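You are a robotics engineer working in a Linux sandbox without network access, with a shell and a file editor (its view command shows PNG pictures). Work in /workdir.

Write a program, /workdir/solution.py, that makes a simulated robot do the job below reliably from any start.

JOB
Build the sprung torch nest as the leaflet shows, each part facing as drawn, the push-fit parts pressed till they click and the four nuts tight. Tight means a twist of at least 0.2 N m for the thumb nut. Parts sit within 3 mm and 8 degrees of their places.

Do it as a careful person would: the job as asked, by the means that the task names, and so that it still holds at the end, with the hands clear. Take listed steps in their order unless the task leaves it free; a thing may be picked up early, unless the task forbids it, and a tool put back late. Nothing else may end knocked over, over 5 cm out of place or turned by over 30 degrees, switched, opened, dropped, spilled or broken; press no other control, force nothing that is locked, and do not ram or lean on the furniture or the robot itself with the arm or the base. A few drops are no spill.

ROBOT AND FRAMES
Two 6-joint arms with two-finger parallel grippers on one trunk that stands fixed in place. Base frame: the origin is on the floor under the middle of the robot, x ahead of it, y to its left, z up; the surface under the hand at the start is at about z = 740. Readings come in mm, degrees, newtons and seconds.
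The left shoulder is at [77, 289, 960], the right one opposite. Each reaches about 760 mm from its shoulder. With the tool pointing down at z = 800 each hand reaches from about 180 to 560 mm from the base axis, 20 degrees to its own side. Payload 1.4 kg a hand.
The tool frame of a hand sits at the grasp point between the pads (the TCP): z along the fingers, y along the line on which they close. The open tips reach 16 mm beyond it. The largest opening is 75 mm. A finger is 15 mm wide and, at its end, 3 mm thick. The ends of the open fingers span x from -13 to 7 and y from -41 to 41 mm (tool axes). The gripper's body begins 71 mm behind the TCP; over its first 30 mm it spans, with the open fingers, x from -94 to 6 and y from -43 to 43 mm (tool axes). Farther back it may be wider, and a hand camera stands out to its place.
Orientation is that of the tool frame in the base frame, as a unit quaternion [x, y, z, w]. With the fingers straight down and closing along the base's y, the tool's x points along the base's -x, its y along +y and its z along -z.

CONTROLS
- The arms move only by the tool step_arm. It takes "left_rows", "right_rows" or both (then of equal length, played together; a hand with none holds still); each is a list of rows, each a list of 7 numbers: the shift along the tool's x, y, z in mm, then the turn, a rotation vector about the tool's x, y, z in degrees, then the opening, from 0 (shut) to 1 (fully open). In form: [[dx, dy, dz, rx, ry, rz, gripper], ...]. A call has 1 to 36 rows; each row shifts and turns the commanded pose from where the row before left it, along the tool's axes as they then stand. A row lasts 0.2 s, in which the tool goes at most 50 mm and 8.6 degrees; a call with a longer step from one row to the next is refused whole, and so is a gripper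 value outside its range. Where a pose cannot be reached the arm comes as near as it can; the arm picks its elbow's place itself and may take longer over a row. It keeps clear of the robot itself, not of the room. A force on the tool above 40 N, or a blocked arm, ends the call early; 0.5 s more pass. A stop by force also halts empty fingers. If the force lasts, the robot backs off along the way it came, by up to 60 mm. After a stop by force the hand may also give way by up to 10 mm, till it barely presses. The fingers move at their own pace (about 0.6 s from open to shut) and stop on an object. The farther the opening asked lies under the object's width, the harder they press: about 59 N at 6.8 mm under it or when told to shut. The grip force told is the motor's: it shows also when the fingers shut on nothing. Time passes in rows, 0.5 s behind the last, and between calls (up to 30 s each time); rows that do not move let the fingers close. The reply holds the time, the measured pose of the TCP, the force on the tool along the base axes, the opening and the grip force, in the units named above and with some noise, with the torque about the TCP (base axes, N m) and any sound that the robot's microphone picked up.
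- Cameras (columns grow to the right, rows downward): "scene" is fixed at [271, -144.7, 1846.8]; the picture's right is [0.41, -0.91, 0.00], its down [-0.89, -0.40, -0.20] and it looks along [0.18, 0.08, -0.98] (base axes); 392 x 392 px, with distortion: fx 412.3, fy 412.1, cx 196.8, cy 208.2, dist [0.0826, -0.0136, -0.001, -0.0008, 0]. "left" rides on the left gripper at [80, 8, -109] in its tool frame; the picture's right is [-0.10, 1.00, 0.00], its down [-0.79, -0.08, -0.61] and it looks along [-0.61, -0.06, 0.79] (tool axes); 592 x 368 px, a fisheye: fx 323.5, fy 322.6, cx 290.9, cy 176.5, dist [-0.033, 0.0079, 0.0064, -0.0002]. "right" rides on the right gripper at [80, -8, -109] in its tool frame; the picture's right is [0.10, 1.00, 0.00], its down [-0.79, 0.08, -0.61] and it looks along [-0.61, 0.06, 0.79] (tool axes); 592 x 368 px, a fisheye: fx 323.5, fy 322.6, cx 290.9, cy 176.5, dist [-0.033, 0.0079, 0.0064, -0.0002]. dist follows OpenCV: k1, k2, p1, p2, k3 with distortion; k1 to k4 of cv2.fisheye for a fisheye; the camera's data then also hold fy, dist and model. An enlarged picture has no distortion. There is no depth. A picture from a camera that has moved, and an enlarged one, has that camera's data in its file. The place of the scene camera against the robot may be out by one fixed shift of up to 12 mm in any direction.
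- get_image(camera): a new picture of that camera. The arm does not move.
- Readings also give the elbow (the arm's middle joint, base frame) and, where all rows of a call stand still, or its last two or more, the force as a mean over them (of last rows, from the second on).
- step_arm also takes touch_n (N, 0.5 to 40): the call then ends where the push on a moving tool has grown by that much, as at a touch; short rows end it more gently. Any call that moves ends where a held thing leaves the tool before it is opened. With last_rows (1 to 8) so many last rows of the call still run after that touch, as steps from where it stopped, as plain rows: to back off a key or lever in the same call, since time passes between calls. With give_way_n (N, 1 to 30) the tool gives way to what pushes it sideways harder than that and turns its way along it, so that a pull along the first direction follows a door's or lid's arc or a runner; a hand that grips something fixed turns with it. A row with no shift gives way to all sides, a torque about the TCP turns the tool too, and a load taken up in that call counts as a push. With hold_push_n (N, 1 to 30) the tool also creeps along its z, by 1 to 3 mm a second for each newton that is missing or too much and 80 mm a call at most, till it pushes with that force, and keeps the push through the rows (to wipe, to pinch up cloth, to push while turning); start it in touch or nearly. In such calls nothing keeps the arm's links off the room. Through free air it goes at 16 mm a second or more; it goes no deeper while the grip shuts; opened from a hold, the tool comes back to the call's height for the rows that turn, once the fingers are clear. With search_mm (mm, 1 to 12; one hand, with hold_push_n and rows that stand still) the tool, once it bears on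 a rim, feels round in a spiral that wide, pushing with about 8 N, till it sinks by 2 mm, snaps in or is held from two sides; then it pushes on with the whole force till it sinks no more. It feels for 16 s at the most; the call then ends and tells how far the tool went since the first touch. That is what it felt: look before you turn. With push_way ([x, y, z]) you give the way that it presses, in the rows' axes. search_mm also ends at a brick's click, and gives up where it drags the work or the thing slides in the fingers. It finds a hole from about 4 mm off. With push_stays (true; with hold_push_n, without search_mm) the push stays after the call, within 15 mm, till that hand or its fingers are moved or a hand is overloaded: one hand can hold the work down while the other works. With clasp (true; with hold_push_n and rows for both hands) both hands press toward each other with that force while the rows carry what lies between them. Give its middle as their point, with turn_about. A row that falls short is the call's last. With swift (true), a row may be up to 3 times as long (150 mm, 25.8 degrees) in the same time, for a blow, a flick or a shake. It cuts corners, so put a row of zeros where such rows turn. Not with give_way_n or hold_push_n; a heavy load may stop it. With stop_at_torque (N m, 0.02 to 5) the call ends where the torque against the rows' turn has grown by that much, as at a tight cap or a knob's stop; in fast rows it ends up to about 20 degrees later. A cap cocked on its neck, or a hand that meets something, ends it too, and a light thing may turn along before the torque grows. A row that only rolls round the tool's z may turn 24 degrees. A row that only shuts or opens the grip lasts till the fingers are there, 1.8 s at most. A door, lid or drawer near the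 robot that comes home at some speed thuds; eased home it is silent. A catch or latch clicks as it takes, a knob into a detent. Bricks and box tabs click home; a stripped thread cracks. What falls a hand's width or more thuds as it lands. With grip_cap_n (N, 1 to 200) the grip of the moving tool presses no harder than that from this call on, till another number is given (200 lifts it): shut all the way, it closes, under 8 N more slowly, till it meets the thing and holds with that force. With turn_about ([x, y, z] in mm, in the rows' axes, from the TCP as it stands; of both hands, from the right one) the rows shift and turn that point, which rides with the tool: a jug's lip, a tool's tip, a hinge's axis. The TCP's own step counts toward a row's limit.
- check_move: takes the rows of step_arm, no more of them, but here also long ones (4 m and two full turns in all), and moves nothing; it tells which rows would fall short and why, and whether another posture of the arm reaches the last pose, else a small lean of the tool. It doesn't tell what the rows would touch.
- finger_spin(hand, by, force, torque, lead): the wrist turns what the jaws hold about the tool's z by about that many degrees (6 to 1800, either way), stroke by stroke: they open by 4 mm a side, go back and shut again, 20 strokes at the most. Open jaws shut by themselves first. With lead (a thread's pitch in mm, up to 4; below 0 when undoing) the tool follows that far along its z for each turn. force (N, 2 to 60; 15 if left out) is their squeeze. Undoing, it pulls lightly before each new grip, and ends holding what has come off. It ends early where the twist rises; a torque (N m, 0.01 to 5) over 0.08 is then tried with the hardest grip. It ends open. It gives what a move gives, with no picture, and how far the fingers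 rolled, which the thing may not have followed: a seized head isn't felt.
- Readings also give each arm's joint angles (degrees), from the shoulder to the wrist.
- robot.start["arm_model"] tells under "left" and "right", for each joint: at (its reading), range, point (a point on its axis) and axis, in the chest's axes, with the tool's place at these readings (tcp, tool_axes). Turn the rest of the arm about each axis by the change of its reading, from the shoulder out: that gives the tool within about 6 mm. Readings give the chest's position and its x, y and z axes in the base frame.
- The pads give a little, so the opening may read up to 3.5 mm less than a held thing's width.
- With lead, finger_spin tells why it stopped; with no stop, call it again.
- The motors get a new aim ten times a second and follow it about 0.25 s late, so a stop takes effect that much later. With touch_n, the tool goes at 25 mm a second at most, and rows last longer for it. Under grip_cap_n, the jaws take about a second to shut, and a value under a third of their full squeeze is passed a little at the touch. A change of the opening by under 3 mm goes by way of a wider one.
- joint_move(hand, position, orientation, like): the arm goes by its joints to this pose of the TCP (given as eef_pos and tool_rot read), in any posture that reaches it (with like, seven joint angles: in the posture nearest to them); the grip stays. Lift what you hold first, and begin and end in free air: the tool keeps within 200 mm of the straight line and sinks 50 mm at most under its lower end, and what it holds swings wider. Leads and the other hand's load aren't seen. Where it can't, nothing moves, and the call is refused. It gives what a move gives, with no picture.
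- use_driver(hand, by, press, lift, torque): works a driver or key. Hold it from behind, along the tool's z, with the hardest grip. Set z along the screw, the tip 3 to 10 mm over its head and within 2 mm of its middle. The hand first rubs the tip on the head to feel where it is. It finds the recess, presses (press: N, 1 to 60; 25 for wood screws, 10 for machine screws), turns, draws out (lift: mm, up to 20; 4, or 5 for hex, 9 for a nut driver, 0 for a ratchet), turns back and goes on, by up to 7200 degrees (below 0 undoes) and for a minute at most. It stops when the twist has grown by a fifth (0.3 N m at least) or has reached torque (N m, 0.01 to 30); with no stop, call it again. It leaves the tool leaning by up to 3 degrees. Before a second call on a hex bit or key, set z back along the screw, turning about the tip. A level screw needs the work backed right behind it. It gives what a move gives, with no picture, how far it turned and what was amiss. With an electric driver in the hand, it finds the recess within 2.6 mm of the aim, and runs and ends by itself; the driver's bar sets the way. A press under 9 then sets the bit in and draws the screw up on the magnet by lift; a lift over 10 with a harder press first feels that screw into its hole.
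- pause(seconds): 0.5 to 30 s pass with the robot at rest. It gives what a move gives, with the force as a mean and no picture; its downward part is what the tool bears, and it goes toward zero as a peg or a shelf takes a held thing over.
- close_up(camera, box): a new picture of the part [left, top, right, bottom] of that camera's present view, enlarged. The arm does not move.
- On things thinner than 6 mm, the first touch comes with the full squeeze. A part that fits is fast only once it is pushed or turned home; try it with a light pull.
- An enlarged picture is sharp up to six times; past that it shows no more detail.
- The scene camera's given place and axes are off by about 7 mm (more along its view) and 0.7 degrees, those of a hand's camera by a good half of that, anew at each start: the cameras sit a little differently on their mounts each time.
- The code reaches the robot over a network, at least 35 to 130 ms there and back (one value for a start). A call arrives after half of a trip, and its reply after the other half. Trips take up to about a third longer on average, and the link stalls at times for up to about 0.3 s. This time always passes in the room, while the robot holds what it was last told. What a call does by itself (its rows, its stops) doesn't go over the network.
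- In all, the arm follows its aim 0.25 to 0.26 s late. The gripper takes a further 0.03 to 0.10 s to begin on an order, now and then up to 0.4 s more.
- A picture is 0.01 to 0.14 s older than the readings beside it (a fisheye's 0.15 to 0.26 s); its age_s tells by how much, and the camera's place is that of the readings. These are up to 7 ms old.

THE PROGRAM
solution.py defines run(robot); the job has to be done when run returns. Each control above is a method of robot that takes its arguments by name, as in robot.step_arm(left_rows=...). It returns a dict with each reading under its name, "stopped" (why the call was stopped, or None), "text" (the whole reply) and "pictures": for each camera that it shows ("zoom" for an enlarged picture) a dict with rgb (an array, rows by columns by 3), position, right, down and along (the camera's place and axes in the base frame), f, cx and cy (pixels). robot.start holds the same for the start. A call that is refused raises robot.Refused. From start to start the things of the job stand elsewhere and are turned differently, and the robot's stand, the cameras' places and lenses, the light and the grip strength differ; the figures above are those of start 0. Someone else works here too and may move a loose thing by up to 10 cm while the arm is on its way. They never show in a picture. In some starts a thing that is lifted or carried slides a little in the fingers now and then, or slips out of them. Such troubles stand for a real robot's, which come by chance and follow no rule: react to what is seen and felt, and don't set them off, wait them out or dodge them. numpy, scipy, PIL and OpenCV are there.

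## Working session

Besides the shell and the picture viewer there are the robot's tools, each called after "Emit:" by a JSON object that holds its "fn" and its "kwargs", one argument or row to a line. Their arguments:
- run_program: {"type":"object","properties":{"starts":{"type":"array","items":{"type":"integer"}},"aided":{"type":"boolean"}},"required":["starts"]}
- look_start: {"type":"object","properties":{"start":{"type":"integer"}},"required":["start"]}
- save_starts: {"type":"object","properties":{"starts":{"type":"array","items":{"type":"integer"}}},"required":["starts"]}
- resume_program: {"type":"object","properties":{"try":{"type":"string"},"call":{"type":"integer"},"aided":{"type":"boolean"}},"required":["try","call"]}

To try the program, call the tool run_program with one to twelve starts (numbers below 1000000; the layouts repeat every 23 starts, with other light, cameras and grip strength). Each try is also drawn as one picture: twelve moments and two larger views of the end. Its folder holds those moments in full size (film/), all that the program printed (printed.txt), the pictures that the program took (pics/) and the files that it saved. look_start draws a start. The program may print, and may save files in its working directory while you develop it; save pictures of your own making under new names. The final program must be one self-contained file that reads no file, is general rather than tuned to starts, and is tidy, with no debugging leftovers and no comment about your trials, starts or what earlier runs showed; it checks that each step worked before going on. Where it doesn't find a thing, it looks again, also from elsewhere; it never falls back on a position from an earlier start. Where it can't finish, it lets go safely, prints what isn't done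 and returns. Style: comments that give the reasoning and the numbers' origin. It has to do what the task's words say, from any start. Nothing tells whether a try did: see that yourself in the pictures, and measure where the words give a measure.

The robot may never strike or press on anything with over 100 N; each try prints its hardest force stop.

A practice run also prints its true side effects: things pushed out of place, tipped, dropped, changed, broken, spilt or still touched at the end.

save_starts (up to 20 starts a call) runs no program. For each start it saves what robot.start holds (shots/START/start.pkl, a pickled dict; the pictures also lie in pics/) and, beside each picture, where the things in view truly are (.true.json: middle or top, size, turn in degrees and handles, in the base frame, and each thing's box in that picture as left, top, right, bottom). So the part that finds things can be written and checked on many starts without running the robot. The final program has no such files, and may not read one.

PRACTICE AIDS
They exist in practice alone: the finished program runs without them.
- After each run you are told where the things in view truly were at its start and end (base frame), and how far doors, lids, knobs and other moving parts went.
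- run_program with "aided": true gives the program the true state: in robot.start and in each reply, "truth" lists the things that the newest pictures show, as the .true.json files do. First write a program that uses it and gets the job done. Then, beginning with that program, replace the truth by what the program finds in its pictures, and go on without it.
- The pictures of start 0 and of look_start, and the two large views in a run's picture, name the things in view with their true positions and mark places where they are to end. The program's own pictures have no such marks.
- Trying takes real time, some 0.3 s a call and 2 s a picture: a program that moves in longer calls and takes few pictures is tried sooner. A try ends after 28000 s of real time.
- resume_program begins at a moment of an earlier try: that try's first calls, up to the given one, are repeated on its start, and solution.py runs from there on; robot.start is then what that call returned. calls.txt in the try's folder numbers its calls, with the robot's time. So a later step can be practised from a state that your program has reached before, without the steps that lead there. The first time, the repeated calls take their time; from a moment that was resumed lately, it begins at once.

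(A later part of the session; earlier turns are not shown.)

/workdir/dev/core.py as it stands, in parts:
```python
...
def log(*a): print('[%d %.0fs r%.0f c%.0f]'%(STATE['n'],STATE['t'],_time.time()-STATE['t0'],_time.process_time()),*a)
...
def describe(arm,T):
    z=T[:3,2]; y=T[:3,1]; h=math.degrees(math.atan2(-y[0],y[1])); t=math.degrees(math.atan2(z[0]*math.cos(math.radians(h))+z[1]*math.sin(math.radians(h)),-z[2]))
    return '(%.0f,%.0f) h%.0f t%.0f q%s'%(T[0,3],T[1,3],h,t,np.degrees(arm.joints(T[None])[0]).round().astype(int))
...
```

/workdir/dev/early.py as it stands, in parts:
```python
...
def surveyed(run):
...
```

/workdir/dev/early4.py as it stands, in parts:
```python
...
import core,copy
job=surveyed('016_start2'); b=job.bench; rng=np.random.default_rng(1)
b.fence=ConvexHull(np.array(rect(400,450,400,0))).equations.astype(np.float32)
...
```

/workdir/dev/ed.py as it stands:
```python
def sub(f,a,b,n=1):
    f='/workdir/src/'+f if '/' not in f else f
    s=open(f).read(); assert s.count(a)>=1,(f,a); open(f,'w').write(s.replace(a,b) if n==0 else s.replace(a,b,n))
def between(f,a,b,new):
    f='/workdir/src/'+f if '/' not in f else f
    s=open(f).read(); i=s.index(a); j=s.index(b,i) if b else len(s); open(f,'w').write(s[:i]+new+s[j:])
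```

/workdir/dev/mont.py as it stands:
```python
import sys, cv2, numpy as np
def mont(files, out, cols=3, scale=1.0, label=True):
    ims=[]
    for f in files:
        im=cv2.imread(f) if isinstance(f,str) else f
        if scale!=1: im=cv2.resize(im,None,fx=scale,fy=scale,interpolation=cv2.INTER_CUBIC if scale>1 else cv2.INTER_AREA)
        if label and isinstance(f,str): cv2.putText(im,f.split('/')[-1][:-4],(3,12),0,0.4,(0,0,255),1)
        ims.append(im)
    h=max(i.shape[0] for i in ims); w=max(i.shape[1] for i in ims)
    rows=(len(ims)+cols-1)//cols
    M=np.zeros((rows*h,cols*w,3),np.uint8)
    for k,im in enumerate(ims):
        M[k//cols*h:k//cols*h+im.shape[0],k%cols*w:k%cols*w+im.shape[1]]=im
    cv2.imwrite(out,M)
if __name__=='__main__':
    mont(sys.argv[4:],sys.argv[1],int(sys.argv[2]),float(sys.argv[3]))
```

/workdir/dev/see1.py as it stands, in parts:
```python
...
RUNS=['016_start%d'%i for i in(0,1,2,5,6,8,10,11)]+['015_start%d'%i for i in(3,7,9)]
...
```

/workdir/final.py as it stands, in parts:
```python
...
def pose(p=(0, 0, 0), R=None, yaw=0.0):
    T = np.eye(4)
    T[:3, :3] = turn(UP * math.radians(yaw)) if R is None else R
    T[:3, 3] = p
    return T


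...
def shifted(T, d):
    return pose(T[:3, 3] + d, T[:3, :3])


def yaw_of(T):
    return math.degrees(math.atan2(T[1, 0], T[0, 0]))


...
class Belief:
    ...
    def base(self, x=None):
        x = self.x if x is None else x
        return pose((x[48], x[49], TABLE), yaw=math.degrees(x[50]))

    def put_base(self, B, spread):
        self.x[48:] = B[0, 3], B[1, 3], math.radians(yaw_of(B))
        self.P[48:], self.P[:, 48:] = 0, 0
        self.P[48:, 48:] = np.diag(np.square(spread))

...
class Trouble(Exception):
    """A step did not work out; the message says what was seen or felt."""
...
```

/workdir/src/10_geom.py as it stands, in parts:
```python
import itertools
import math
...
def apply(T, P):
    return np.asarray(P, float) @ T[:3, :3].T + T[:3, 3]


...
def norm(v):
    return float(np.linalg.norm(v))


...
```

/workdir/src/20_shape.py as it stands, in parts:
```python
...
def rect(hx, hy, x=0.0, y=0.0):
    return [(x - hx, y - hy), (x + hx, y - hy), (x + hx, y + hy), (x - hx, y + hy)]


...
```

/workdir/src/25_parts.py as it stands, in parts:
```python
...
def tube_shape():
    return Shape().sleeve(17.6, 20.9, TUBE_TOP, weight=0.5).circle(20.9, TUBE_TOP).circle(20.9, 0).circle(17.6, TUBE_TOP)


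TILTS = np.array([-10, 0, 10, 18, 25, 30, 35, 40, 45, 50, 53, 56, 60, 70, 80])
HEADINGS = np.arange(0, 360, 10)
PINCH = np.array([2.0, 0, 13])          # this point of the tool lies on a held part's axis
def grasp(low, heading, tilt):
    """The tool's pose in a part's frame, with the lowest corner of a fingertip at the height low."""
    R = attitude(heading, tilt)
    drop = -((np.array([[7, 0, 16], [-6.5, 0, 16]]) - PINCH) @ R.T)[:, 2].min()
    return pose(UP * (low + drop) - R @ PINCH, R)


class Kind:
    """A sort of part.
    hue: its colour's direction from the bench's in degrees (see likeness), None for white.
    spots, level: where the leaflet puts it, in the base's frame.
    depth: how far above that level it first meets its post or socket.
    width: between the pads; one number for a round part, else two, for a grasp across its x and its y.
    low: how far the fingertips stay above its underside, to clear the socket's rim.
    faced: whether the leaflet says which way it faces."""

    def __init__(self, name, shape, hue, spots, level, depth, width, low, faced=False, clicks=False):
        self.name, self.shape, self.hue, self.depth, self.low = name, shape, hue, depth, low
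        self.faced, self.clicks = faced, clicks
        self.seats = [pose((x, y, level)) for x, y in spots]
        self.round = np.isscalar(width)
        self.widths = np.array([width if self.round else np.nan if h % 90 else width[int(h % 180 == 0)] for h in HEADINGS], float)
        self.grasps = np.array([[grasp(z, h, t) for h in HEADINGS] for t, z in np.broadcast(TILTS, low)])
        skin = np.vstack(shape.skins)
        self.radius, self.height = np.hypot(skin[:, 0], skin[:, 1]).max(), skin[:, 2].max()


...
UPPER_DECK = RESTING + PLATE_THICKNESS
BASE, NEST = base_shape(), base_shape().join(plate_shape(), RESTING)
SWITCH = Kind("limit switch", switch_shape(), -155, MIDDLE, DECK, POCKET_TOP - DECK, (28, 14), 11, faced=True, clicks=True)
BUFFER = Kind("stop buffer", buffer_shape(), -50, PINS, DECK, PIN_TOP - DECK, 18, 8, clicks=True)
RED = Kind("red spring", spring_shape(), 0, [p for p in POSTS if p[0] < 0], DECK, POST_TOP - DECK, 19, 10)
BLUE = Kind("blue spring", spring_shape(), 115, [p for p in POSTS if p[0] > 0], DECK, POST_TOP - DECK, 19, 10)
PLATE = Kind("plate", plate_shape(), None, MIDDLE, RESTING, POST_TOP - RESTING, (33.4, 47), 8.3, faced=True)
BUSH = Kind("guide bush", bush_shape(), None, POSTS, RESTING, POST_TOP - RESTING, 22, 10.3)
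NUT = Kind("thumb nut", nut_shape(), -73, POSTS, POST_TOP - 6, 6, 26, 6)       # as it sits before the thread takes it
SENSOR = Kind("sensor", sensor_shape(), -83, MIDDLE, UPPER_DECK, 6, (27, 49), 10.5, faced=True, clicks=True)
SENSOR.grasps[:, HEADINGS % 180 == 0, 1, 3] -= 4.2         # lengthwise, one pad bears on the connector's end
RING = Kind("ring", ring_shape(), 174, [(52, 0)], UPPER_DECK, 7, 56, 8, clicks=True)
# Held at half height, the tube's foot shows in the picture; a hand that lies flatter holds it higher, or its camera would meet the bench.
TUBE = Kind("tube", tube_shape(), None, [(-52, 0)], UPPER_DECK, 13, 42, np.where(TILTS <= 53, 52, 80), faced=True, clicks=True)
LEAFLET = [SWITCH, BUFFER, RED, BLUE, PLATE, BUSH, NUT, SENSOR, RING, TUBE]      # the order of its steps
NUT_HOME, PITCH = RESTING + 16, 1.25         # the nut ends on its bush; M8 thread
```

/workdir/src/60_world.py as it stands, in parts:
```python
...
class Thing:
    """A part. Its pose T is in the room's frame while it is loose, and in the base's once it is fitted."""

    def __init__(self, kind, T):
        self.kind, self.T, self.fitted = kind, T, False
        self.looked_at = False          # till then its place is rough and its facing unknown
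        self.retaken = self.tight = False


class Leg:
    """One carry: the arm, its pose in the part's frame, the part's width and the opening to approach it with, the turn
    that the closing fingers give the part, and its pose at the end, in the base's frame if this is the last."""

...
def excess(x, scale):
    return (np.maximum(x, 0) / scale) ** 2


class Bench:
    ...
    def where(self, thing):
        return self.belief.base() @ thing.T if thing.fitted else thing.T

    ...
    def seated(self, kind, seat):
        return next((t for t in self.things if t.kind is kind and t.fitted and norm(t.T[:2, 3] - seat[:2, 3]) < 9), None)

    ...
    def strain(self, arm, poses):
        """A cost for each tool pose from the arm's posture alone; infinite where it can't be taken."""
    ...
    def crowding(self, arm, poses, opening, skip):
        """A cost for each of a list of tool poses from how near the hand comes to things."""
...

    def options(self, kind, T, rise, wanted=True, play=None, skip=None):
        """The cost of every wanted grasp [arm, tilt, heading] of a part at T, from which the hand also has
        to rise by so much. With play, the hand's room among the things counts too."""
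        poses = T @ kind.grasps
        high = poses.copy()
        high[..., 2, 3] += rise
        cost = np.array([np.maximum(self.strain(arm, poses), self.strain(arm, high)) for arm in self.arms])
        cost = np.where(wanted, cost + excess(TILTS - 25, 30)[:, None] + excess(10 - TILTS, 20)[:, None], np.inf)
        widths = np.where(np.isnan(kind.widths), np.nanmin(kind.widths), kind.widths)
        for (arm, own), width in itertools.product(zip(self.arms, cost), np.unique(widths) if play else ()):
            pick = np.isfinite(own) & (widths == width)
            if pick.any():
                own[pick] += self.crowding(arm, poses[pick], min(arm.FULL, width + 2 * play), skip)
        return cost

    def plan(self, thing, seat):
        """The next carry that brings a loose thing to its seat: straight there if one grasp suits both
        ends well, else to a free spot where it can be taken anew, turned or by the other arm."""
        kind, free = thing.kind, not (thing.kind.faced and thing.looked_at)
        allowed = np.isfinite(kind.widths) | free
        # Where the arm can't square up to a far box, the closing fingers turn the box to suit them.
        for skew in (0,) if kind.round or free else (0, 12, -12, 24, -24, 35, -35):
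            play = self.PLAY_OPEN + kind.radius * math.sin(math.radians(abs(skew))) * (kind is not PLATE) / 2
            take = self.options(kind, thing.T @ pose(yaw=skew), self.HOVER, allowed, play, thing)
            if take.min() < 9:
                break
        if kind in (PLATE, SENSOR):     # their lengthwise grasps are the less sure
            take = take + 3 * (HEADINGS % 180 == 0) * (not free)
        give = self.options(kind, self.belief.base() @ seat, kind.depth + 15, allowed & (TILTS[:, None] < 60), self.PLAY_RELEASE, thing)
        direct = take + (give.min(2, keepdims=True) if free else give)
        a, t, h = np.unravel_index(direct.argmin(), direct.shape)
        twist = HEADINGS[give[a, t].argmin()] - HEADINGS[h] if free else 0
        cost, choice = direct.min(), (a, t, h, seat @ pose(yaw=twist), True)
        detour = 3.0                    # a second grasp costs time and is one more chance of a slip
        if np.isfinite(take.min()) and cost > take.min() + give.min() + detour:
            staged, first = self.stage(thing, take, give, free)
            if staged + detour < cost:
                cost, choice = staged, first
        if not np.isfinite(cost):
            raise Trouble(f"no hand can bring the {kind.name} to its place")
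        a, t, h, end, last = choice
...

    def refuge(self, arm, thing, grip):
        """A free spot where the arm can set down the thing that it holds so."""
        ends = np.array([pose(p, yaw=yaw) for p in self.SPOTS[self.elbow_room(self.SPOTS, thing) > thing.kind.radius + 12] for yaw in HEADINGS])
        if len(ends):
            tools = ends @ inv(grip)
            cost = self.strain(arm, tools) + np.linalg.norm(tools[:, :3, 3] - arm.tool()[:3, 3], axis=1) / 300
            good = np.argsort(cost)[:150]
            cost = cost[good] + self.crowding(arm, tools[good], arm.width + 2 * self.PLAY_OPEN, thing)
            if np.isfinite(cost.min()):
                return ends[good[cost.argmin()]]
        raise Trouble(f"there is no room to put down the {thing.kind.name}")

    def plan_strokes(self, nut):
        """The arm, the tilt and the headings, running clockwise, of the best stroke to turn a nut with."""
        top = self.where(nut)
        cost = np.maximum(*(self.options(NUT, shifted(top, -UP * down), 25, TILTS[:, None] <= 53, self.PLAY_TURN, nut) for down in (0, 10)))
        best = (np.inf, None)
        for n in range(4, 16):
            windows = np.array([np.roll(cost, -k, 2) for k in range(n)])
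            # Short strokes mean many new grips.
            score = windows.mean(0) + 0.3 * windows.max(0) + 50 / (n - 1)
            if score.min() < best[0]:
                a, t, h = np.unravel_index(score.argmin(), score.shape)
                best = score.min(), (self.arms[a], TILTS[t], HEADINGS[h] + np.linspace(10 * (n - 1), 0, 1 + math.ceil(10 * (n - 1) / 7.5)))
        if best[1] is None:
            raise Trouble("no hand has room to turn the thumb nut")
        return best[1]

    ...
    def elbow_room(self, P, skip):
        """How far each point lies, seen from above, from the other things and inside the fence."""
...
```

```bash
cd /workdir/dev; cat > early5.py <<'E'
from early import *
import core,copy
job=surveyed('016_start2'); b=job.bench; rng=np.random.default_rng(2)
b.fence=ConvexHull(np.array(rect(400,450,400,0))).equations.astype(np.float32)
T2=np.array([25,30,35,38,41,44,47,50,52,54,56,58]); H2=np.arange(-80,81,5); H1=np.arange(-80,81,10)+3
def best(th,low,tilts,heads,play=6,rise=22):
    G=th.T@np.array([grasp(low,h-yaw_of(th.T),t) for t in tilts for h in heads]); out=np.inf
    for arm in b.arms:
        c=np.maximum(b.strain(arm,G),b.strain(arm,np.array([shifted(g,UP*rise) for g in G]))); ok=np.isfinite(c)
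        if ok.any(): out=min(out,(c[ok]+b.crowding(arm,G[ok],26+2*play,th)).min())
    return out
R_=[]
for i in range(200):
    B=pose((rng.uniform(520,600),rng.uniform(-160,-50),TABLE),yaw=rng.uniform(-108,-72)); job.belief.put_base(B,(1,1,.01))
    T=B@pose((rng.uniform(-130,130),rng.uniform(85,165),0))
    if T[0,3]>728: continue
    th=Thing(NUT,pose(T[:3,3])); b.things[:]=[th]
    r=[best(th,6,TILTS,H1),best(th,9,TILTS,H1),best(th,9,T2,H1),best(th,9,T2,H2),best(th,10.5,T2,H2)]
    R_.append(r)
R_=np.array(R_); print(len(R_),'inf',(~np.isfinite(R_)).mean(0),'>12',(R_>12).mean(0),'>20',(R_>20).mean(0))
E
time python3 early5.py; time python3 early.py 2>&1 | grep -v '^\['
```

```text
182 inf [0.08 0.08 0.07 0.05 0.05] >12 [0.19 0.17 0.12 0.1  0.08] >20 [0.16 0.11 0.09 0.08 0.08]
== 016_start0 [ 566.31 -116.97]
    guide bush [ 764. -384.] [ 262.71 -203.41] first 10.1 then 10.1
== 016_start1 [ 541.84 -111.  ]
== 016_start2 [585.69 -61.78]
    thumb nut [684.  20.] [-82.71  97.52] first 48.4 then inf
    sensor [ 724. -120.] [ 56.9  138.86] first inf then inf
== 016_start5 [521.38 -80.21]
== 016_start6 [551.99 -74.52]
    sensor [692. -20.] [-47.88 142.42] first 8.7 then inf
== 016_start8 [ 543.26 -104.45]
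    thumb nut [676. -96.] [ -8.42 132.75] first 0.9 then 4.0
== 016_start10 [528.63 -56.88]
    stop buffer [660. -68.] [ 12.69 131.22] first 39.6 then inf
== 016_start11 [546.64 -51.46]
== 015_start3 [ 572.06 -150.28]
    guide bush [668. -76.] [-82.02  89.41] first 2.8 then inf
== 015_start7 [ 530.21 -159.05]
== 015_start9 [ 599.63 -115.15]
    thumb nut [ 708. -196.] [ 88.58 102.15] first 4.4 then inf
real	1m14.606s
user	1m33.236s
sys	0m1.099s

real	1m55.771s
user	2m4.644s
sys	0m1.723s
```

```bash
cd /workdir/runs; cat */texts.txt | grep -i -E "^(stopped|heard)|slip|slid|left the|leaves" | sed -E 's/[0-9.]+/N/g' | sort | uniq -c | sort -rn | head -30; grep -h "in hand" 039*/out.txt 038*/out.txt | grep -v plate | python3 -c "
import sys,re
for l in sys.stdin:
    x=[float(a) for a in re.findall(r'-?\d+\.?\d*',l.split('in hand')[1])]
    d=sum(a*a for a in x[1:4])**.5
    if d>3.5: print(l.strip())
"; ls | tr '\n' ' '; du -sh /workdir/runs; df -h /workdir | tail -1
```

```text
     42 heard: snap
      7 stopped in row N (right hand): it sank and bears again, or is held from two sides; the commanded pose is now the measured one
      4 stopped in row N (left hand): the arm was blocked; the commanded pose is now the measured one
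      3 stopped in row N (right hand): the arm was blocked; the commanded pose is now the measured one
      2 stopped in row N (right hand): the held thing left the tool; the commanded pose is now the measured one
      2 stopped in row N (right hand): the force on the tool passed its limit at N N (the readings are from after the stop); the commanded pose is now the measured one
      2 heard: pop
      1 stopped in row N (right hand): the arm was blocked (hand on something outside); the commanded pose is now the measured one
      1 stopped in row N (left hand): the held thing left the tool; the commanded pose is now the measured one
[350 671s r994 c77] in hand guide bush 0.82 [ 4.3 -0.3  0.1 -0.2  0.8  0. ]
[33 82s r135 c20] in hand limit switch 0.81 [ 5.8  0.3  1.5 -0.6 -0.4  0.7]
002_start0 003_start1 004_start1 005_start10 005_start4 005_start5 005_start7 006_start1 007_start1 007_start5 008_start1 009_start1 010_start1 010_start5 011_start1 011_start5 012_start1 013_start1 013_start5 014_start1 014_start5 015_start0 015_start10 015_start2 015_start3 015_start4 015_start7 015_start9 016_start0 016_start1 016_start10 016_start11 016_start2 016_start5 016_start6 016_start8 017_start1 017_start11 018_start1 018_start11 019_start1 020_start1 021_start0 021_start1 021_start11 022_start1 023_start1 024_start0 024_start1 024_start11 024_start5 025_start0 025_start11 025_start5 026_start0 026_start1 026_start11 026_start5 027_start1 029_start1 030_start1 031_start1 032_start1 033_start1 034_start1 035_start1 036_start1 037_start0 037_start1 037_start2 037_start3 037_start4 037_start6 037_start7 037_start9 038_start1 039_start0 039_start1 039_start11 039_start2 039_start3 039_start4 040_start7 4.4G	/workdir/runs
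/dev/vda        252G  6.2G   75G   8% /
```

```bash
cd /workdir; for s in 0 1 2 3 4 11; do grep -E "examine plate|worst|SEATED plate" runs/039_start$s/out.txt | cut -c1-120 | tail -n 8; grep -E "down|examine guide" runs/039_start$s/out.txt | grep -B1 "examine guide" | grep -v '^--' | cut -c1-100; echo; done; ls shots 2>/dev/null | tr '\n' ' '
```

```text
[232 472s r685 c60]   worst 1.3
[235 475s r692 c61]   worst 1.0
[236 479s r699 c62]   SEATED plate [ 1.1 -0.4 -1.2 -0.3  0.3 -0.2] []
[241 482s r708 c63] examine plate 0.8 [ 1.8  0.2 -0.1  0.  -0.  -0.4]
[307 604s r872 c72]   down [-0.1  2.2  6.5  0.4 -0.2 -0.1] [5.0, 1.3, 5.0] []
[315 611s r897 c73] examine guide bush 0.88 [ 0.3  0.3  6.   0.5  0.2 -0. ]
[330 640s r942 c75]   down [ 0.8 -0.2 -0.   0.1  0.1  0. ] [5.5, 3.2, 7.2] []
[338 648s r963 c76] examine guide bush 0.85 [ 0.1  0.4 -0.   0.5 -0.1  0. ]
[358 686s r1036 c80]   down [ 1.3 -0.8  6.1  0.  -0.7 -0.1] [-2.5, -0.3, 9.5] []
[365 693s r1067 c81] examine guide bush 0.86 [ 0.3 -0.2  5.8 -0.4  0.9 -0. ]
[380 725s r1129 c84]   down [ 0.8  0.  -1.8 -0.1  0.3 -0.2] [-1.4, -1.0, 5.5] []
[388 734s r1162 c85] examine guide bush 0.87 [ 0.1  0.1 -0.   0.2  0.3 -0. ]
[403 768s r1225 c90]   down [ 0.5  0.1 -1.1 -0.2  0.1 -0.3] [2.2, 1.0, 4.5] []
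[411 776s r1250 c91] examine guide bush 0.75 [ 0.1  0.3 -0.1 -0.2  0.3  0. ]
[426 815s r1318 c96]   down [ 1.5 -0.6  0.8  0.6 -0.1  0.2] [4.1, 1.0, 3.5] []
[434 823s r1347 c98] examine guide bush 0.92 [ 0.5  0.6  0.8 -0.1  0.2 -0. ]

[223 446s r622 c57]   worst 3.2
[226 448s r629 c58]   worst 4.6
[229 450s r637 c59]   worst 1.7
[232 453s r645 c60]   worst 1.5
[235 456s r651 c61]   worst 1.3
[237 461s r659 c61]   SEATED plate [-2.3 -1.  -1.   0.3  0.  -0.1] []
[242 465s r669 c62] examine plate 0.65 [ 0.5 -0.4 -0.2 -0.2  0.1  0.6]
[256 496s r720 c65]   down [ 0.8  0.4  5.4  0.  -0.1  0.3] [4.6, 2.8, 5.4] []
[264 504s r746 c66] examine guide bush 0.93 [-0.2  0.2 -0.3 -0.2 -0.3  0. ]
[277 531s r800 c68]   down [ 0.8 -0.6  0.1  0.  -0.3 -0. ] [4.7, 0.8, 3.5] []
[285 539s r827 c69] examine guide bush 0.89 [-0.4  0.6 -0.5 -0.2  0.2 -0. ]
[298 567s r884 c71]   down [-0.1 -0.7 -0.2 -0.  -0.2 -0.1] [5.6, 1.2, 3.0] []
[306 575s r910 c72] examine guide bush 0.87 [-0.2  0.  -0.1 -0.4  0.2  0. ]
[319 604s r961 c74]   down [-0.1 -1.  -0.2 -0.1  0.  -0.3] [2.3, 1.2, 4.1] []
[327 612s r988 c75] examine guide bush 0.84 [-0.2  0.3 -0.2 -0.3 -0.1  0. ]

[201 415s r623 c53]   worst 4.4
[204 417s r631 c55]   worst 3.5
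[207 420s r639 c56]   worst 4.0
[210 423s r645 c57]   worst 4.0
[213 425s r653 c58]   worst 3.9
[215 431s r666 c58]   SEATED plate [ 1.1 -3.2 -1.8  0.1 -0.2 -1.1] []
[220 434s r677 c59] examine plate 0.49 [ 0.2  0.9  0.3 -0.4  0.1  0.5]
[233 462s r724 c61]   down [-0.8 -0.9  5.6 -0.3 -0.1  0.1] [3.8, -2.3, 8.6] []
[241 470s r751 c62] examine guide bush 0.92 [-0.4 -1.1  2.5 -0.9  0.7 -0. ]
[256 500s r801 c64]   down [ 0.3 -0.4  0.5 -0.   0.4 -0.1] [1.7, -1.4, 1.0] []
[264 508s r829 c65] examine guide bush 0.87 [ 0.3  0.1 -0.1  0.   0.1  0. ]
[278 539s r887 c67]   down [ 1.9 -0.7  6.2  0.  -0.5 -0.1] [4.6, 1.6, 4.0] []
[286 547s r912 c68] examine guide bush 0.91 [-0.2  0.7  6.  -0.1  0.4  0. ]
[304 579s r972 c71]   down [-1.8  1.2  5.1  0.2  0.4  0.1] [5.5, 1.8, 3.3] []
[312 587s r997 c72] examine guide bush 0.87 [-0.3  0.7 -0.2 -0.3  0.2 -0. ]
[327 620s r1063 c75]   down [ 0.7  1.5  0.   0.1 -0.   0.3] [7.5, 0.4, 2.4] []
[335 627s r1088 c76] examine guide bush 0.9 [ 0.   0.1 -0.2 -0.3  0.  -0. ]
[349 662s r1159 c80]   down [ 2.1  0.5 -0.2  0.1 -0.1  0.4] [9.6, -5.8, 1.7] []
[357 670s r1192 c82] examine guide bush 0.94 [ 0.2  0.6  1.3  0.   0.1 -0. ]

[207 423s r649 c54]   worst 0.9
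[208 427s r654 c54]   SEATED plate [-0.1  0.6 -1.2 -0.2 -0.2 -0.1] []
[213 431s r664 c56] examine plate 0.71 [-0.9  0.5  0.   0.   0.   0.4]

[200 412s r627 c54]   worst 1.1
[201 416s r632 c54]   SEATED plate [-0.8  0.2 -0.2  0.1 -0.   0.3] []
[206 421s r645 c55] examine plate 0.62 [-0.7  0.6  0.2  0.1  0.2  0.6]

[307 615s r966 c72]   worst 1.1
[310 617s r972 c73]   worst 0.3
[311 621s r979 c73]   SEATED plate [ 0.8 -0.5 -1.6 -0.3  0.1 -0.4] []
[316 626s r990 c75] examine plate 0.69 [ 1.2 -0.7  0.1 -0.1 -0.  -0.5]
[329 652s r1041 c77]   down [-1.3 -2.9  5.7 -0.1  0.1 -0.1] [5.3, -3.0, 5.8] []
[337 660s r1067 c79] examine guide bush 0.82 [ 0.1 -0.2  0.2 -0.3  0.2 -0. ]
[353 698s r1135 c83]   down [ 0.5 -0.5  5.4 -0.1  0.  -0.1] [0.7, 0.0, 9.6] []
[361 706s r1169 c84] examine guide bush 0.92 [-0.1  0.2 -0.2 -0.2  0.1  0. ]
[374 735s r1226 c89]   down [-0.  -1.9  0.1 -0.2 -0.  -0.3] [5.1, 1.5, 2.2] []
[382 743s r1256 c91] examine guide bush 0.9 [-0.   0.  -0.2 -0.3  0.   0. ]
[395 775s r1320 c94]   down [ 0.1 -0.9  0.3  0.2 -0.  -0. ] [8.8, 5.4, 2.3] []
[403 783s r1350 c96] examine guide bush 0.79 [-0.1  0.  -0.1  1.5  1.4  0. ]

0 1 10 11 2 3 4 5 6 7 8 9 
```

```bash
cd /workdir/runs; grep -l "left the tool" */texts.txt | while read f; do d=$(dirname $f); n=$(grep -B3 "left the tool" $f | grep -o '^#[0-9]*' | tr '\n' ' '); echo "$d $n"; done; grep -B12 -A6 "left the tool" */out.txt | cut -c1-170 | head -90
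```

```text
030_start1 
034_start1 
035_start1 
030_start1/out.txt-    ~~~~~~~~^^^^^^^^^^^^^^^^^
030_start1/out.txt-  File "/workdir/dev/../src/80_work.py", line 105, in fit
030_start1/out.txt-    self.go(arm, tool_at(kind.depth + 12))
030_start1/out.txt-    ~~~~~~~^^^^^^^^^^^^^^^^^^^^^^^^^^^^^^^
030_start1/out.txt-  File "/workdir/dev/../src/80_work.py", line 19, in go
030_start1/out.txt-    arm.glide(path, opening)
030_start1/out.txt-    ~~~~~~~~~^^^^^^^^^^^^^^^
030_start1/out.txt-  File "/workdir/dev/../src/50_arm.py", line 109, in glide
030_start1/out.txt-    self.send(aims, [self.opening if opening is None else opening] * len(aims))
030_start1/out.txt-    ~~~~~~~~~^^^^^^^^^^^^^^^^^^^^^^^^^^^^^^^^^^^^^^^^^^^^^^^^^^^^^^^^^^^^^^^^^^
030_start1/out.txt-  File "/workdir/dev/../src/50_arm.py", line 80, in send
030_start1/out.txt-    raise Stopped(reply["stopped"])
030_start1/out.txt:core.Stopped: stopped in row 14 (left hand): the held thing left the tool; the commanded pose is now the measured one
--
034_start1/out.txt-[505 916s r820 c6] STROKE 26 23.1 8.0 12.1 24.9 [-2.9, -3.4, 2.1] [-0.01, 0.1, 0.14] [ 3.   1.4  0.1 -0.5  1.1 -0.9] [([544.0, -113.0, 779.0], -91.0, 0
034_start1/out.txt-[511 927s r851 c6] STROKE 27 22.400000000000002 14.6 13.7 24.7 [-5.7, -6.7, 2.2] [0.1, -0.07, 0.16] [-0.8  1.6  1.   0.1  0.4 -0.6] [([544.0, -113.0, 7
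034_start1/out.txt-[517 938s r880 c6] STROKE 28 21.700000000000003 20.0 19.7 25.2 [-0.9, -2.3, 2.7] [-0.01, 0.09, 0.12] [ 2.6  1.5  1.1 -0.   0.7 -0.7] [([544.0, -113.0, 
034_start1/out.txt-Traceback (most recent call last):
034_start1/out.txt-  File "solution.py", line 21, in run
034_start1/out.txt-    arm.follow(np.vstack([path[1:],path[-1:],path[-1:]]),force=-2*UP); r=arm.reply
034_start1/out.txt-    ~~~~~~~~~~^^^^^^^^^^^^^^^^^^^^^^^^^^^^^^^^^^^^^^^^^^^^^^^^^^^^^^^
034_start1/out.txt-  File "/workdir/dev/../src/50_arm.py", line 102, in follow
034_start1/out.txt-    self.send(aims, [self.opening if opening is None else opening] * len(aims))
034_start1/out.txt-    ~~~~~~~~~^^^^^^^^^^^^^^^^^^^^^^^^^^^^^^^^^^^^^^^^^^^^^^^^^^^^^^^^^^^^^^^^^^
034_start1/out.txt-  File "/workdir/dev/../src/50_arm.py", line 80, in send
034_start1/out.txt-    raise Stopped(reply["stopped"])
034_start1/out.txt:core.Stopped: stopped in row 13 (right hand): the held thing left the tool; the commanded pose is now the measured one
--
035_start1/out.txt-    ~~~~~~~~~~~^^^^^^^^^^^^^^^^^^
035_start1/out.txt-  File "/workdir/dev/../src/80_work.py", line 224, in install
035_start1/out.txt-    self.screw(thing)
035_start1/out.txt-    ~~~~~~~~~~^^^^^^^
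035_start1/out.txt-  File "/workdir/dev/../src/80_work.py", line 196, in screw
035_start1/out.txt-    arm.follow(path[k:k + step], force=-2 * UP)
035_start1/out.txt-    ~~~~~~~~~~^^^^^^^^^^^^^^^^^^^^^^^^^^^^^^^^^
035_start1/out.txt-  File "/workdir/dev/../src/50_arm.py", line 102, in follow
035_start1/out.txt-    self.send(aims, [self.opening if opening is None else opening] * len(aims))
035_start1/out.txt-    ~~~~~~~~~^^^^^^^^^^^^^^^^^^^^^^^^^^^^^^^^^^^^^^^^^^^^^^^^^^^^^^^^^^^^^^^^^^
035_start1/out.txt-  File "/workdir/dev/../src/50_arm.py", line 80, in send
035_start1/out.txt-    raise Stopped(reply["stopped"])
035_start1/out.txt:core.Stopped: stopped in row 2 (right hand): the held thing left the tool; the commanded pose is now the measured one
035_start1/out.txt-[780 1094s r1701 c22] leg sensor right last (583,-390) h-20 t35 q[-8 52 71 26  7 10] (539,-111) h9 t35 q[23 42 73 32  8 12]
035_start1/out.txt-[782 1099s r1711 c25] locate sensor [0.75 0.64 0.33 0.32 0.33 0.21 0.28 0.24] [ 1.37 -6.25 -1.27] z -1.3 yaw -45 lean 0.4
035_start1/out.txt-[782 1099s r1713 c27] leg sensor right [ 425. -275.] (580,-395) h-45 t50 q[-3 51 81  9 31 31] (415,-273) h-40 t50 q[ 17  29 124  -2  40  46]
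035_start1/out.txt-[784 1107s r1720 c27] locate sensor [0.77] [ 0.22 -1.24  0.61] z -0.7 yaw -47 lean 0.7
035_start1/out.txt-[786 1111s r1724 c27]   at grasp [ 1.  -1.1  0.2  0.1 -0.  -0.4] [-1.12 -0.38 -0.87]
035_start1/out.txt-[787 1112s r1726 c27]   width 47.6 48.1
```

```bash
cd /workdir/runs; grep -v "^ " 030_start1/out.txt | tail -n 12 | cut -c1-200; grep -B22 -A14 "left the tool" 030_start1/texts.txt | cut -c1-200 | grep -v -E "joint|elbow|chest|^right" | head -50; python3 /workdir/dev/lg.py 038_start1 | cut -c1-400
```

```text
[0 0s r1 c1] leg plate left last (649,139) h-1 t50 q[-18  57  68   3 -12 -11] (535,-111) h-1 t50 q[-48  64  40  34 -34 -35]
[189 379s r10 c1] locate plate [0.67] [ 1.09  0.56 -1.59] z -1.6 yaw -91 lean 0.3
[191 383s r13 c1]   at grasp [-0.8 -0.7 -0.4  0.1 -0.1  0. ] [ 0.23 -0.67  0.89]
[192 384s r15 c1]   width 32.9 33.4
Traceback (most recent call last):
core.Stopped: stopped in row 14 (left hand): the held thing left the tool; the commanded pose is now the measured one
#194 step_arm {'left_rows': 20}
time: 388.8
left_eef_pos: [609.4, -28.5, 908.1]
left_tool_rot: [-0.014, 0.882, -0.048, 0.469]
left_wrist_force: [1.7, -0.6, 0.6]
left_moment: [-0.1, -0.01, 0.0]
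left_gripper_width: 0.2
left_finger_force: 39.3
stopped in row 14 (left hand): the held thing left the tool; the commanded pose is now the measured one

0 0s sensor right last (583,-390) h-20 t35 (538,-111) h9 t35 | L0.83
325 589s sensor right [400. -75.] (581,-394) h-46 t50 (392,-81) h10 t50 | L0.76 put down [ 2.5  3.  -1.   0.2 -0.5  0.3]
335 611s sensor right last (403,-75) h100 t25 (541,-110) h-1 t25 | L0.78 (-0.2,-2.3,c10.9,1°) peck heard: snap (-0.1,0.2,c-5.2,1°)♪snap SEATED E0.69/z0.7
[('sensor unit', [539.0, -113.0, 805.0], -90.0, 0)]
353 644s ring right last (654,-252) h-0 t35 (543,-169) h79 t35 | L0.95 (0.0,1.4,c10.3,1°) peck heard: snap (-0.2,0.1,c-6.7,0°)♪snap SEATED E0.75/z0.1
[('sensor unit', [539.0, -113.0, 805.0], -90.0, 0)] L0.80 slot 28 39.5 6.5
374 684s tube right [400. -50.] (759,-433) h-32 t70 (389,-46) h-20 t70 | L0.98 put down [ 1.   3.6 -2.6 -0.4  0.5  0.2] L0.84 slot 40 66.2 17.0
388 716s tube right last (403,-53) h130 t30 (541,-59) h-1 t30 | L0.80 h0.86/3.2 (1.1,-2.2,c14.1,1°) peck heard: snap (-0.1,-1.6,c-10.9,2°)♪snap SEATED E0.64/z-1.2
[('sensor unit', [539.0, -112.0, 805.0], -91.0, 0), ('nest ring', [543.0, -164.0, 805.0], -17.0, 0)]
```

```bash
cd /workdir; cp -r src src_bak4; cat > /tmp/e1.py <<'E'
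import sys; sys.path.insert(0,'/workdir/dev')
from ed import *
f='25_parts.py'
sub(f,'''TILTS = np.array([-10, 0, 10, 18, 25, 30, 35, 40, 45, 50, 53, 56, 60, 70, 80])
HEADINGS''','''# The first eleven tilts suit any carry. The others go with a grasp high up on the part, which only
# fetches it from far out or from behind the nest, where a degree decides whether the camera clears.
TILTS = np.array([-10, 0, 10, 18, 25, 30, 35, 40, 45, 50, 53, 35, 38, 41, 44, 47, 50, 52, 54, 56, 60, 70, 80])
FETCH = np.arange(len(TILTS))[:, None] > 10
HEADINGS''')
sub(f,'''    low: how far the fingertips stay above its underside, to clear the socket's rim.
''','''    lows: how far the fingertips stay above its underside, to clear the socket's rim, and when fetching.
''')
sub(f,'width, low, faced=False','width, lows, faced=False')
sub(f,'''        self.name, self.shape, self.hue, self.depth, self.low = name, shape, hue, depth, low
''','''        self.name, self.shape, self.hue, self.depth = name, shape, hue, depth
''')
sub(f,"[[grasp(z, h, t) for h in HEADINGS] for t, z in np.broadcast(TILTS, low)]","[[grasp(lows[int(fetch)], h, t) for h in HEADINGS] for t, fetch in zip(TILTS, FETCH[:, 0])]")
sub(f,"(28, 14), 11,","(28, 14), (11, 12.5),")
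sub(f,"18, 8, clicks","18, (8, 17), clicks")
sub(f,"19, 10)","19, (10, 22))",0)
sub(f,"(33.4, 47), 8.3,","(33.4, 47), (8.3, 8.3),")
sub(f,"22, 10.3)","22, (10.3, 11.5))")
sub(f,"6, 26, 6) ","6, 26, (6, 9.5)) ")
sub(f,"(27, 49), 10.5,","(27, 49), (10.5, 12),")
sub(f,"7, 56, 8, clicks","7, 56, (8, 12), clicks")
between(f,"# Held at half height, the tube","LEAFLET =",'''# Held at half height, the tube's foot shows in the picture.
TUBE = Kind("tube", tube_shape(), None, [(-52, 0)], UPPER_DECK, 13, 42, (52, 80), faced=True, clicks=True)
''')
f='60_world.py'
sub(f,'''    def __init__(self, kind, T):
        self.kind, self.T, self.fitted = kind, T, False
''','''    def __init__(self, kind, T, fitted=False):
        self.kind, self.T, self.fitted = kind, T, fitted
''')
between(f,"    def options(self","    def refuge(",'''    def options(self, kind, T, rise, wanted=True, play=None, skip=None):
        """The cost of every wanted grasp [arm, tilt, heading] of a part at T, from which the hand also has
        to rise by so much. With play, the hand's room among the things counts too."""
        poses = T @ kind.grasps
        high = poses.copy()
        high[..., 2, 3] += rise
        cost = np.array([np.maximum(self.strain(arm, poses), self.strain(arm, high)) for arm in self.arms])
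        cost = np.where(wanted, cost + (excess(TILTS - 25, 30) + excess(10 - TILTS, 20))[:, None] + FETCH, np.inf)
        widths = np.where(np.isnan(kind.widths), np.nanmin(kind.widths), kind.widths)
        for (arm, own), width in itertools.product(zip(self.arms, cost), np.unique(widths) if play else ()):
            pick = np.isfinite(own) & (widths == width)
            if pick.any():
                own[pick] += self.crowding(arm, poses[pick], min(arm.FULL, width + 2 * play), skip)
        return cost

    def ways_to_take(self, thing):
        """The cost of every grasp of a loose thing, with the play between pads and part and the skew that it goes with.
        Where the arm can't square up to a far box, the closing fingers turn the box to suit them."""
        kind, best = thing.kind, None
        for skew in (0,) if kind is TUBE else (0, 5) if thing.free() else (0, 6, -6, 12, -12, 18, -18, 24, -24, 30, -30, 35, -35):
            play = self.PLAY_OPEN + kind.radius * math.sin(math.radians(abs(skew))) * (kind in (SWITCH, SENSOR)) / 2
            take = self.options(kind, thing.T @ pose(yaw=skew), self.HOVER, np.isfinite(kind.widths) | thing.free(), play, thing)
            if kind in (PLATE, SENSOR) and not thing.free():    # their lengthwise grasps are the less sure
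                take += 3 * (HEADINGS % 180 == 0)
            if best is None or take.min() < best[0].min() - 1:
                best = take, play, skew
            if best[0].min() < 8:
                break
        return best

    def hardship(self, thing):
        return self.ways_to_take(thing)[0].min()

    def plan(self, thing, seat):
        """The next carry that brings a loose thing to its seat: straight there if one grasp suits both ends well,
        else to a free spot where it can be taken anew, turned or by the other arm. With no seat, it is put by for later."""
        kind, free, (take, play, skew) = thing.kind, thing.free(), self.ways_to_take(thing)
        if seat is None:
            cost, choice = self.stage(thing, take)
        else:
            give = self.options(kind, self.belief.base() @ seat, kind.depth + 15, (np.isfinite(kind.widths) | free) & ~FETCH, self.PLAY_RELEASE, thing)
            give += excess(TILTS - 30, 6)[:, None]      # a flat hand sees the seat edge on and misjudges how far it is
            direct = take + (give.min(2, keepdims=True) if free else give)
            a, t, h = np.unravel_index(direct.argmin(), direct.shape)
            twist = HEADINGS[give[a, t].argmin()] - HEADINGS[h] if free else 0
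            cost, choice = direct.min(), (a, t, h, seat @ pose(yaw=twist), True)
            detour = 3.0                # a second grasp costs time and is one more chance of a slip
            if cost > take.min() + give.min() + detour:
                staged, first = self.stage(thing, take, give)
                if staged + detour < cost:
                    cost, choice = staged, first
        if not np.isfinite(cost):
            raise Trouble(f"no hand can bring the {kind.name} to its place")
        a, t, h, end, last = choice
        return Leg(self.arms[a], kind.grasps[t, h], kind.widths[h] if np.isfinite(kind.widths[h]) else np.nanmax(kind.widths), play, skew, end, last)

    def stage(self, thing, take, give=None):
        """The best carry to a free spot, with the cost of this carry and of the next. A part that is put by
        has to be in reach beside the finished nest, and leaves the middle of the bench free."""
        kind, free, put_by = thing.kind, thing.free(), give is None
        give = np.where(np.isfinite(kind.widths) & ~FETCH, 0, np.inf) + np.zeros(take.shape) if put_by else give
        ends = [c.min(2, keepdims=True) + 0 * HEADINGS if free else c for c in (take, give)]

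        def both_legs(there):
            return (ends[0] + there).min() + (ends[1] + there).min()

        spots = []
        for p, room in zip(self.SPOTS, self.elbow_room(self.SPOTS, thing)):
            if room > min(kind.radius, 50) + 12 and np.isfinite(take.min()):
                there = self.options(kind, pose(p), self.HOVER)
                cramped = excess(kind.radius + 60 + put_by * kind.height / 2 - room, 40) + norm(p - thing.T[:3, 3]) / 1000
                cramped += put_by * (excess(200 - abs(p[1]), 140) + excess(230 - norm(p - self.belief.base()[:3, 3]), 30))
                spots += [(both_legs(np.roll(there, -k, 2)) + cramped, cramped, p, k) for k in range(1 if free else len(HEADINGS))]
        best, tried = (np.inf, None), 0
        for rough, cramped, p, k in sorted(spots, key=lambda s: s[0]):
            if rough >= best[0] or tried >= (25 if best[1] else 150):
                break
            T = pose(p, yaw=HEADINGS[k])
            if self.elbow_room(apply(T, kind.shape.edges[::12, :3]), thing).min() < 12:
                continue
            tried += 1
            there = self.options(kind, T, self.HOVER, np.isfinite(ends).any(0), self.PLAY_OPEN, thing)
            if both_legs(there) + cramped < best[0]:
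                a, t, h = np.unravel_index((ends[0] + there).argmin(), there.shape)
                first = take[a, t].argmin() if free else h
                best = both_legs(there) + cramped, (a, t, first, T @ pose(yaw=HEADINGS[h] - HEADINGS[first]), False)
        return best

    def holding(self, things):
        """The same bench with these things on it instead."""
        other = copy.copy(self)
        other.things = things
        return other

    def in_the_way(self):
        """A loose thing that had better be put by now, or None: the nest would wall it in
        before its turn comes, or it stands where the hand must go to take another."""
        loose = [t for t in self.things if not t.fitted]
        for thing in loose:
            step = LEAFLET.index(thing.kind)
            built = [Thing(kind, seat, True) for kind in LEAFLET[:step + (len(thing.kind.seats) > 1)] for seat in kind.seats]
            later = self.holding(built + [t for t in loose if LEAFLET.index(t.kind) >= step]).hardship(thing)
            if later > 3:
                ways = [(self.hardship(thing), thing)]
                for other in loose:
                    if other.kind is not PLATE and 0 < norm((other.T - thing.T)[:3, 3]) < 220 and ways[0][0] > 6:
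                        ways.append((2 + max(self.hardship(other), self.holding([t for t in self.things if t is not other]).hardship(thing)), other))
                cost, mover = min(ways, key=lambda way: way[0])
                log('  way', thing.kind.name, thing.T[:2, 3], round(later, 1), round(ways[0][0], 1), mover.kind.name, round(cost, 1))  #D
                if cost + 2 < later:
                    return mover
        return None

''')
sub(f,'''        self.retaken = self.tight = False
''','''        self.retaken = self.tight = False

    def free(self):
        """Whether any heading will do for a grasp, as far as is known."""
        return not (self.kind.faced and self.looked_at)
''')
sub(f,"TILTS[:, None] <= 53, self.PLAY_TURN","~FETCH, self.PLAY_TURN")
sub('10_geom.py',"import itertools","import copy\nimport itertools")
E
python3 /tmp/e1.py; cat > dev/dry.py <<'E'
from early import *
import core
def dry(job,say=print):
    b=job.bench; n=0
    def carry(th,seat):
        th.looked_at=True; t0=time.time(); leg=b.plan(th,seat)
        end=(b.belief.base() if leg.last else np.eye(4))@leg.end
        if not leg.last: say('   ',th.kind.name,'BY' if seat is None else '',leg.arm.side,'skew',leg.skew,describe(leg.arm,th.T@leg.grasp).split(' q')[0],'->',describe(leg.arm,end@leg.grasp).split(' q')[0],'%.1fs'%(time.time()-t0))
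        if leg.last: th.T,th.fitted=seat,True
        else: th.T=leg.end
    for _ in range(6):
        th=b.in_the_way()
        if th is None: break
        carry(th,None); n+=1
    for kind in LEAFLET:
        for seat in kind.seats:
            for _ in range(4):
                if b.seated(kind,seat) or not b.loose(kind): break
                th=min(b.loose(kind),key=lambda t:b.hardship(t)+norm((t.T-b.belief.base()@seat)[:3,3])/100)
                carry(th,seat); n+=1
            if kind is NUT and b.seated(kind,seat): b.plan_strokes(b.seated(kind,seat))
    return n
if __name__=='__main__':
  for run in RUNS[int(sys.argv[1])::2]:
    job=surveyed(run); print('==',run,job.belief.base()[:2,3]); t0=time.time()
    try: print('carries',dry(job),'%.0fs'%(time.time()-t0))
    except Trouble as e: print('FAIL',e)
E
cd dev; export OMP_NUM_THREADS=1 OPENBLAS_NUM_THREADS=1; (python3 dry.py 0 > /tmp/d0.txt 2>&1 & python3 dry.py 1 > /tmp/d1.txt 2>&1; wait); cat /tmp/d0.txt /tmp/d1.txt | sed 's/^\[[^]]*\]//'
```

```text
== 016_start0 [ 566.31 -116.97]
   way guide bush [ 764. -384.] 7.3 7.3 ring 6.0
    blue spring  left skew 0 (424,176) h-20 t10 -> (425,150) h-20 t10 2.7s
    plate  left skew 0 (645,124) h-7 t40 -> (371,105) h-50 t40 1.4s
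    guide bush  left skew 0 (510,161) h-20 t18 -> (448,126) h-20 t18 3.0s
    guide bush  right skew 0 (755,-384) h-0 t53 -> (492,20) h30 t53 7.6s
carries 23 35s
== 016_start2 [585.69 -61.78]
   way sensor [ 724. -120.] inf inf tube 4.7
    tube BY right skew 0 (715,-178) h10 t53 -> (295,92) h60 t53 1.7s
   way sensor [ 724. -120.] 13.3 2.7 sensor 2.7
    sensor BY right skew 24 (715,-124) h-0 t50 -> (329,-134) h90 t50 1.4s
   way thumb nut [684.  20.] inf 5.9 thumb nut 5.9
    thumb nut BY left skew 5 (679,28) h-60 t54 -> (566,252) h-10 t54 4.6s
    limit switch  right skew 0 (685,-320) h-0 t40 -> (468,-149) h-10 t40 2.2s
    stop buffer  left skew 0 (528,305) h90 t40 -> (470,-46) h-40 t40 3.0s
    blue spring  left skew 0 (352,184) h-20 t10 -> (425,125) h-20 t10 3.0s
    plate  left skew 0 (697,153) h-2 t45 -> (445,169) h50 t45 0.9s
    sensor  right skew 0 (325,-125) h-0 t10 -> (325,-125) h140 t10 2.4s
carries 27 45s
== 016_start6 [551.99 -74.52]
   way sensor [692. -20.] inf 6.1 sensor 6.1
    sensor BY right skew 18 (684,-24) h-0 t47 -> (446,167) h40 t47 1.7s
    limit switch  left skew 0 (428,285) h90 t40 -> (343,99) h10 t40 1.1s
    red spring  left skew 0 (731,190) h-10 t50 -> (516,227) h-10 t50 1.7s
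    blue spring  left skew 0 (545,137) h-20 t25 -> (422,77) h-30 t25 2.1s
    blue spring  left skew 0 (340,192) h-20 t10 -> (325,100) h-40 t10 1.6s
    plate  left skew 0 (642,166) h-0 t35 -> (319,99) h10 t35 0.7s
    sensor  left skew 0 (450,175) h-50 t10 -> (300,100) h-90 t10 1.8s
    tube  right skew 0 (484,-328) h20 t10 -> (475,-300) h-60 t10 3.3s
carries 27 31s
== 016_start10 [528.63 -56.88]
   way stop buffer [660. -68.] 18.6 7.1 tube 3.0
    tube BY right skew 0 (654,-122) h20 t40 -> (297,69) h60 t40 1.6s
    blue spring  left skew 0 (420,240) h-0 t10 -> (400,125) h-20 t10 2.2s
    guide bush  right skew 0 (651,-390) h-50 t45 -> (542,-349) h-10 t45 2.1s
    guide bush  right skew 0 (735,-298) h10 t53 -> (543,144) h40 t53 2.6s
    sensor  right skew 0 (592,-276) h-0 t25 -> (569,-276) h-40 t25 2.8s
carries 24 37s
== 015_start3 [ 572.06 -150.28]
   way guide bush [668. -76.] 46.4 2.8 guide bush 2.8
    guide bush BY right skew 0 (663,-82) h50 t45 -> (467,-349) h-10 t45 1.9s
    stop buffer  left skew 0 (488,220) h-10 t10 -> (450,50) h-30 t10 2.8s
    plate  left skew 0 (651,141) h4 t40 -> (372,106) h-60 t40 1.6s
    thumb nut  right skew 0 (712,-377) h-20 t50 -> (566,-348) h-10 t50 7.0s
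    tube  right skew 0 (677,-208) h30 t45 -> (568,-346) h-30 t45 2.6s
carries 24 37s
== 015_start9 [ 599.63 -115.15]
   way thumb nut [ 708. -196.] inf 4.3 thumb nut 4.3
    thumb nut BY right skew 0 (701,-197) h10 t40 -> (493,-349) h-10 t40 2.6s
    stop buffer  left skew 0 (400,140) h-20 t10 -> (400,100) h-30 t10 2.2s
    red spring  left skew 0 (550,220) h-0 t35 -> (420,152) h-20 t35 2.2s
    blue spring  left skew 0 (348,156) h-30 t10 -> (350,100) h-30 t10 1.8s
    plate  left skew 0 (684,121) h-0 t45 -> (342,75) h-0 t45 0.8s
    sensor  left skew 0 (520,152) h-90 t10 -> (300,75) h-100 t10 1.8s
    tube  right skew 0 (575,-412) h-40 t40 -> (521,-295) h-50 t40 2.9s
carries 25 33s
== 016_start1 [ 541.84 -111.  ]
   way tube [ 756. -420.] 3.4 3.4 tube 3.4
    limit switch  left skew 0 (448,216) h-0 t10 -> (300,100) h-30 t10 2.3s
    blue spring  left skew 0 (634,-13) h-50 t50 -> (442,79) h-30 t50 3.1s
    plate  left skew 0 (650,139) h-1 t35 -> (344,100) h-0 t35 1.6s
    sensor  right skew 0 (584,-396) h-0 t25 -> (520,-323) h-70 t25 4.1s
    tube  right skew 0 (746,-416) h-20 t60 -> (515,-296) h-20 t60 3.9s
carries 24 38s
== 016_start5 [521.38 -80.21]
   way sensor [644. -12.] 3.2 0.9 sensor 0.9
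    sensor BY right skew 0 (636,-16) h-0 t45 -> (300,91) h60 t45 0.9s
    limit switch  right skew 0 (664,-96) h-0 t45 -> (544,-245) h-40 t45 1.6s
    blue spring  left skew 0 (528,208) h-10 t10 -> (425,100) h-30 t10 2.8s
    plate  left skew 0 (626,199) h-20 t30 -> (452,179) h-110 t30 1.4s
    tube  right skew 0 (375,-405) h-80 t40 -> (444,-328) h30 t40 3.4s
carries 24 33s
== 016_start8 [ 543.26 -104.45]
   way thumb nut [676. -96.] 3.9 0.9 thumb nut 0.9
    thumb nut BY right skew 0 (669,-97) h10 t40 -> (446,170) h50 t40 2.6s
    red spring  left skew 0 (629,20) h-30 t45 -> (493,79) h-30 t45 2.0s
    blue spring  left skew 0 (526,236) h-10 t18 -> (473,76) h-30 t18 2.5s
    blue spring  left skew 0 (427,254) h80 t35 -> (395,103) h-30 t35 2.6s
    plate  left skew 0 (645,165) h2 t40 -> (372,56) h-60 t40 1.2s
    tube  right skew 0 (553,-398) h-60 t40 -> (522,-294) h-60 t40 4.3s
carries 25 40s
== 016_start11 [546.64 -51.46]
   way thumb nut [668. -48.] 3.7 1.9 thumb nut 1.9
    limit switch  left skew 0 (526,116) h-0 t18 -> (348,101) h-40 t18 1.9s
    blue spring  left skew 0 (589,309) h70 t45 -> (418,54) h-30 t45 2.0s
    thumb nut  right skew 0 (664,-56) h60 t50 -> (418,-6) h40 t50 7.5s
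    tube  right skew 0 (654,-313) h-30 t40 -> (496,-245) h-50 t40 4.1s
carries 23 34s
== 015_start7 [ 530.21 -159.05]
    stop buffer  left skew 0 (416,192) h-20 t10 -> (350,100) h-30 t10 1.9s
    plate  left skew 0 (639,91) h-3 t40 -> (370,79) h-40 t40 1.4s
    plate  left skew 0 (375,75) h-40 t10 -> (375,75) h10 t10 1.3s
    guide bush  right skew 0 (686,-189) h40 t45 -> (519,20) h40 t45 2.9s
    tube  right skew 0 (631,-456) h-40 t40 -> (545,-346) h-40 t40 2.6s
carries 24 26s
```

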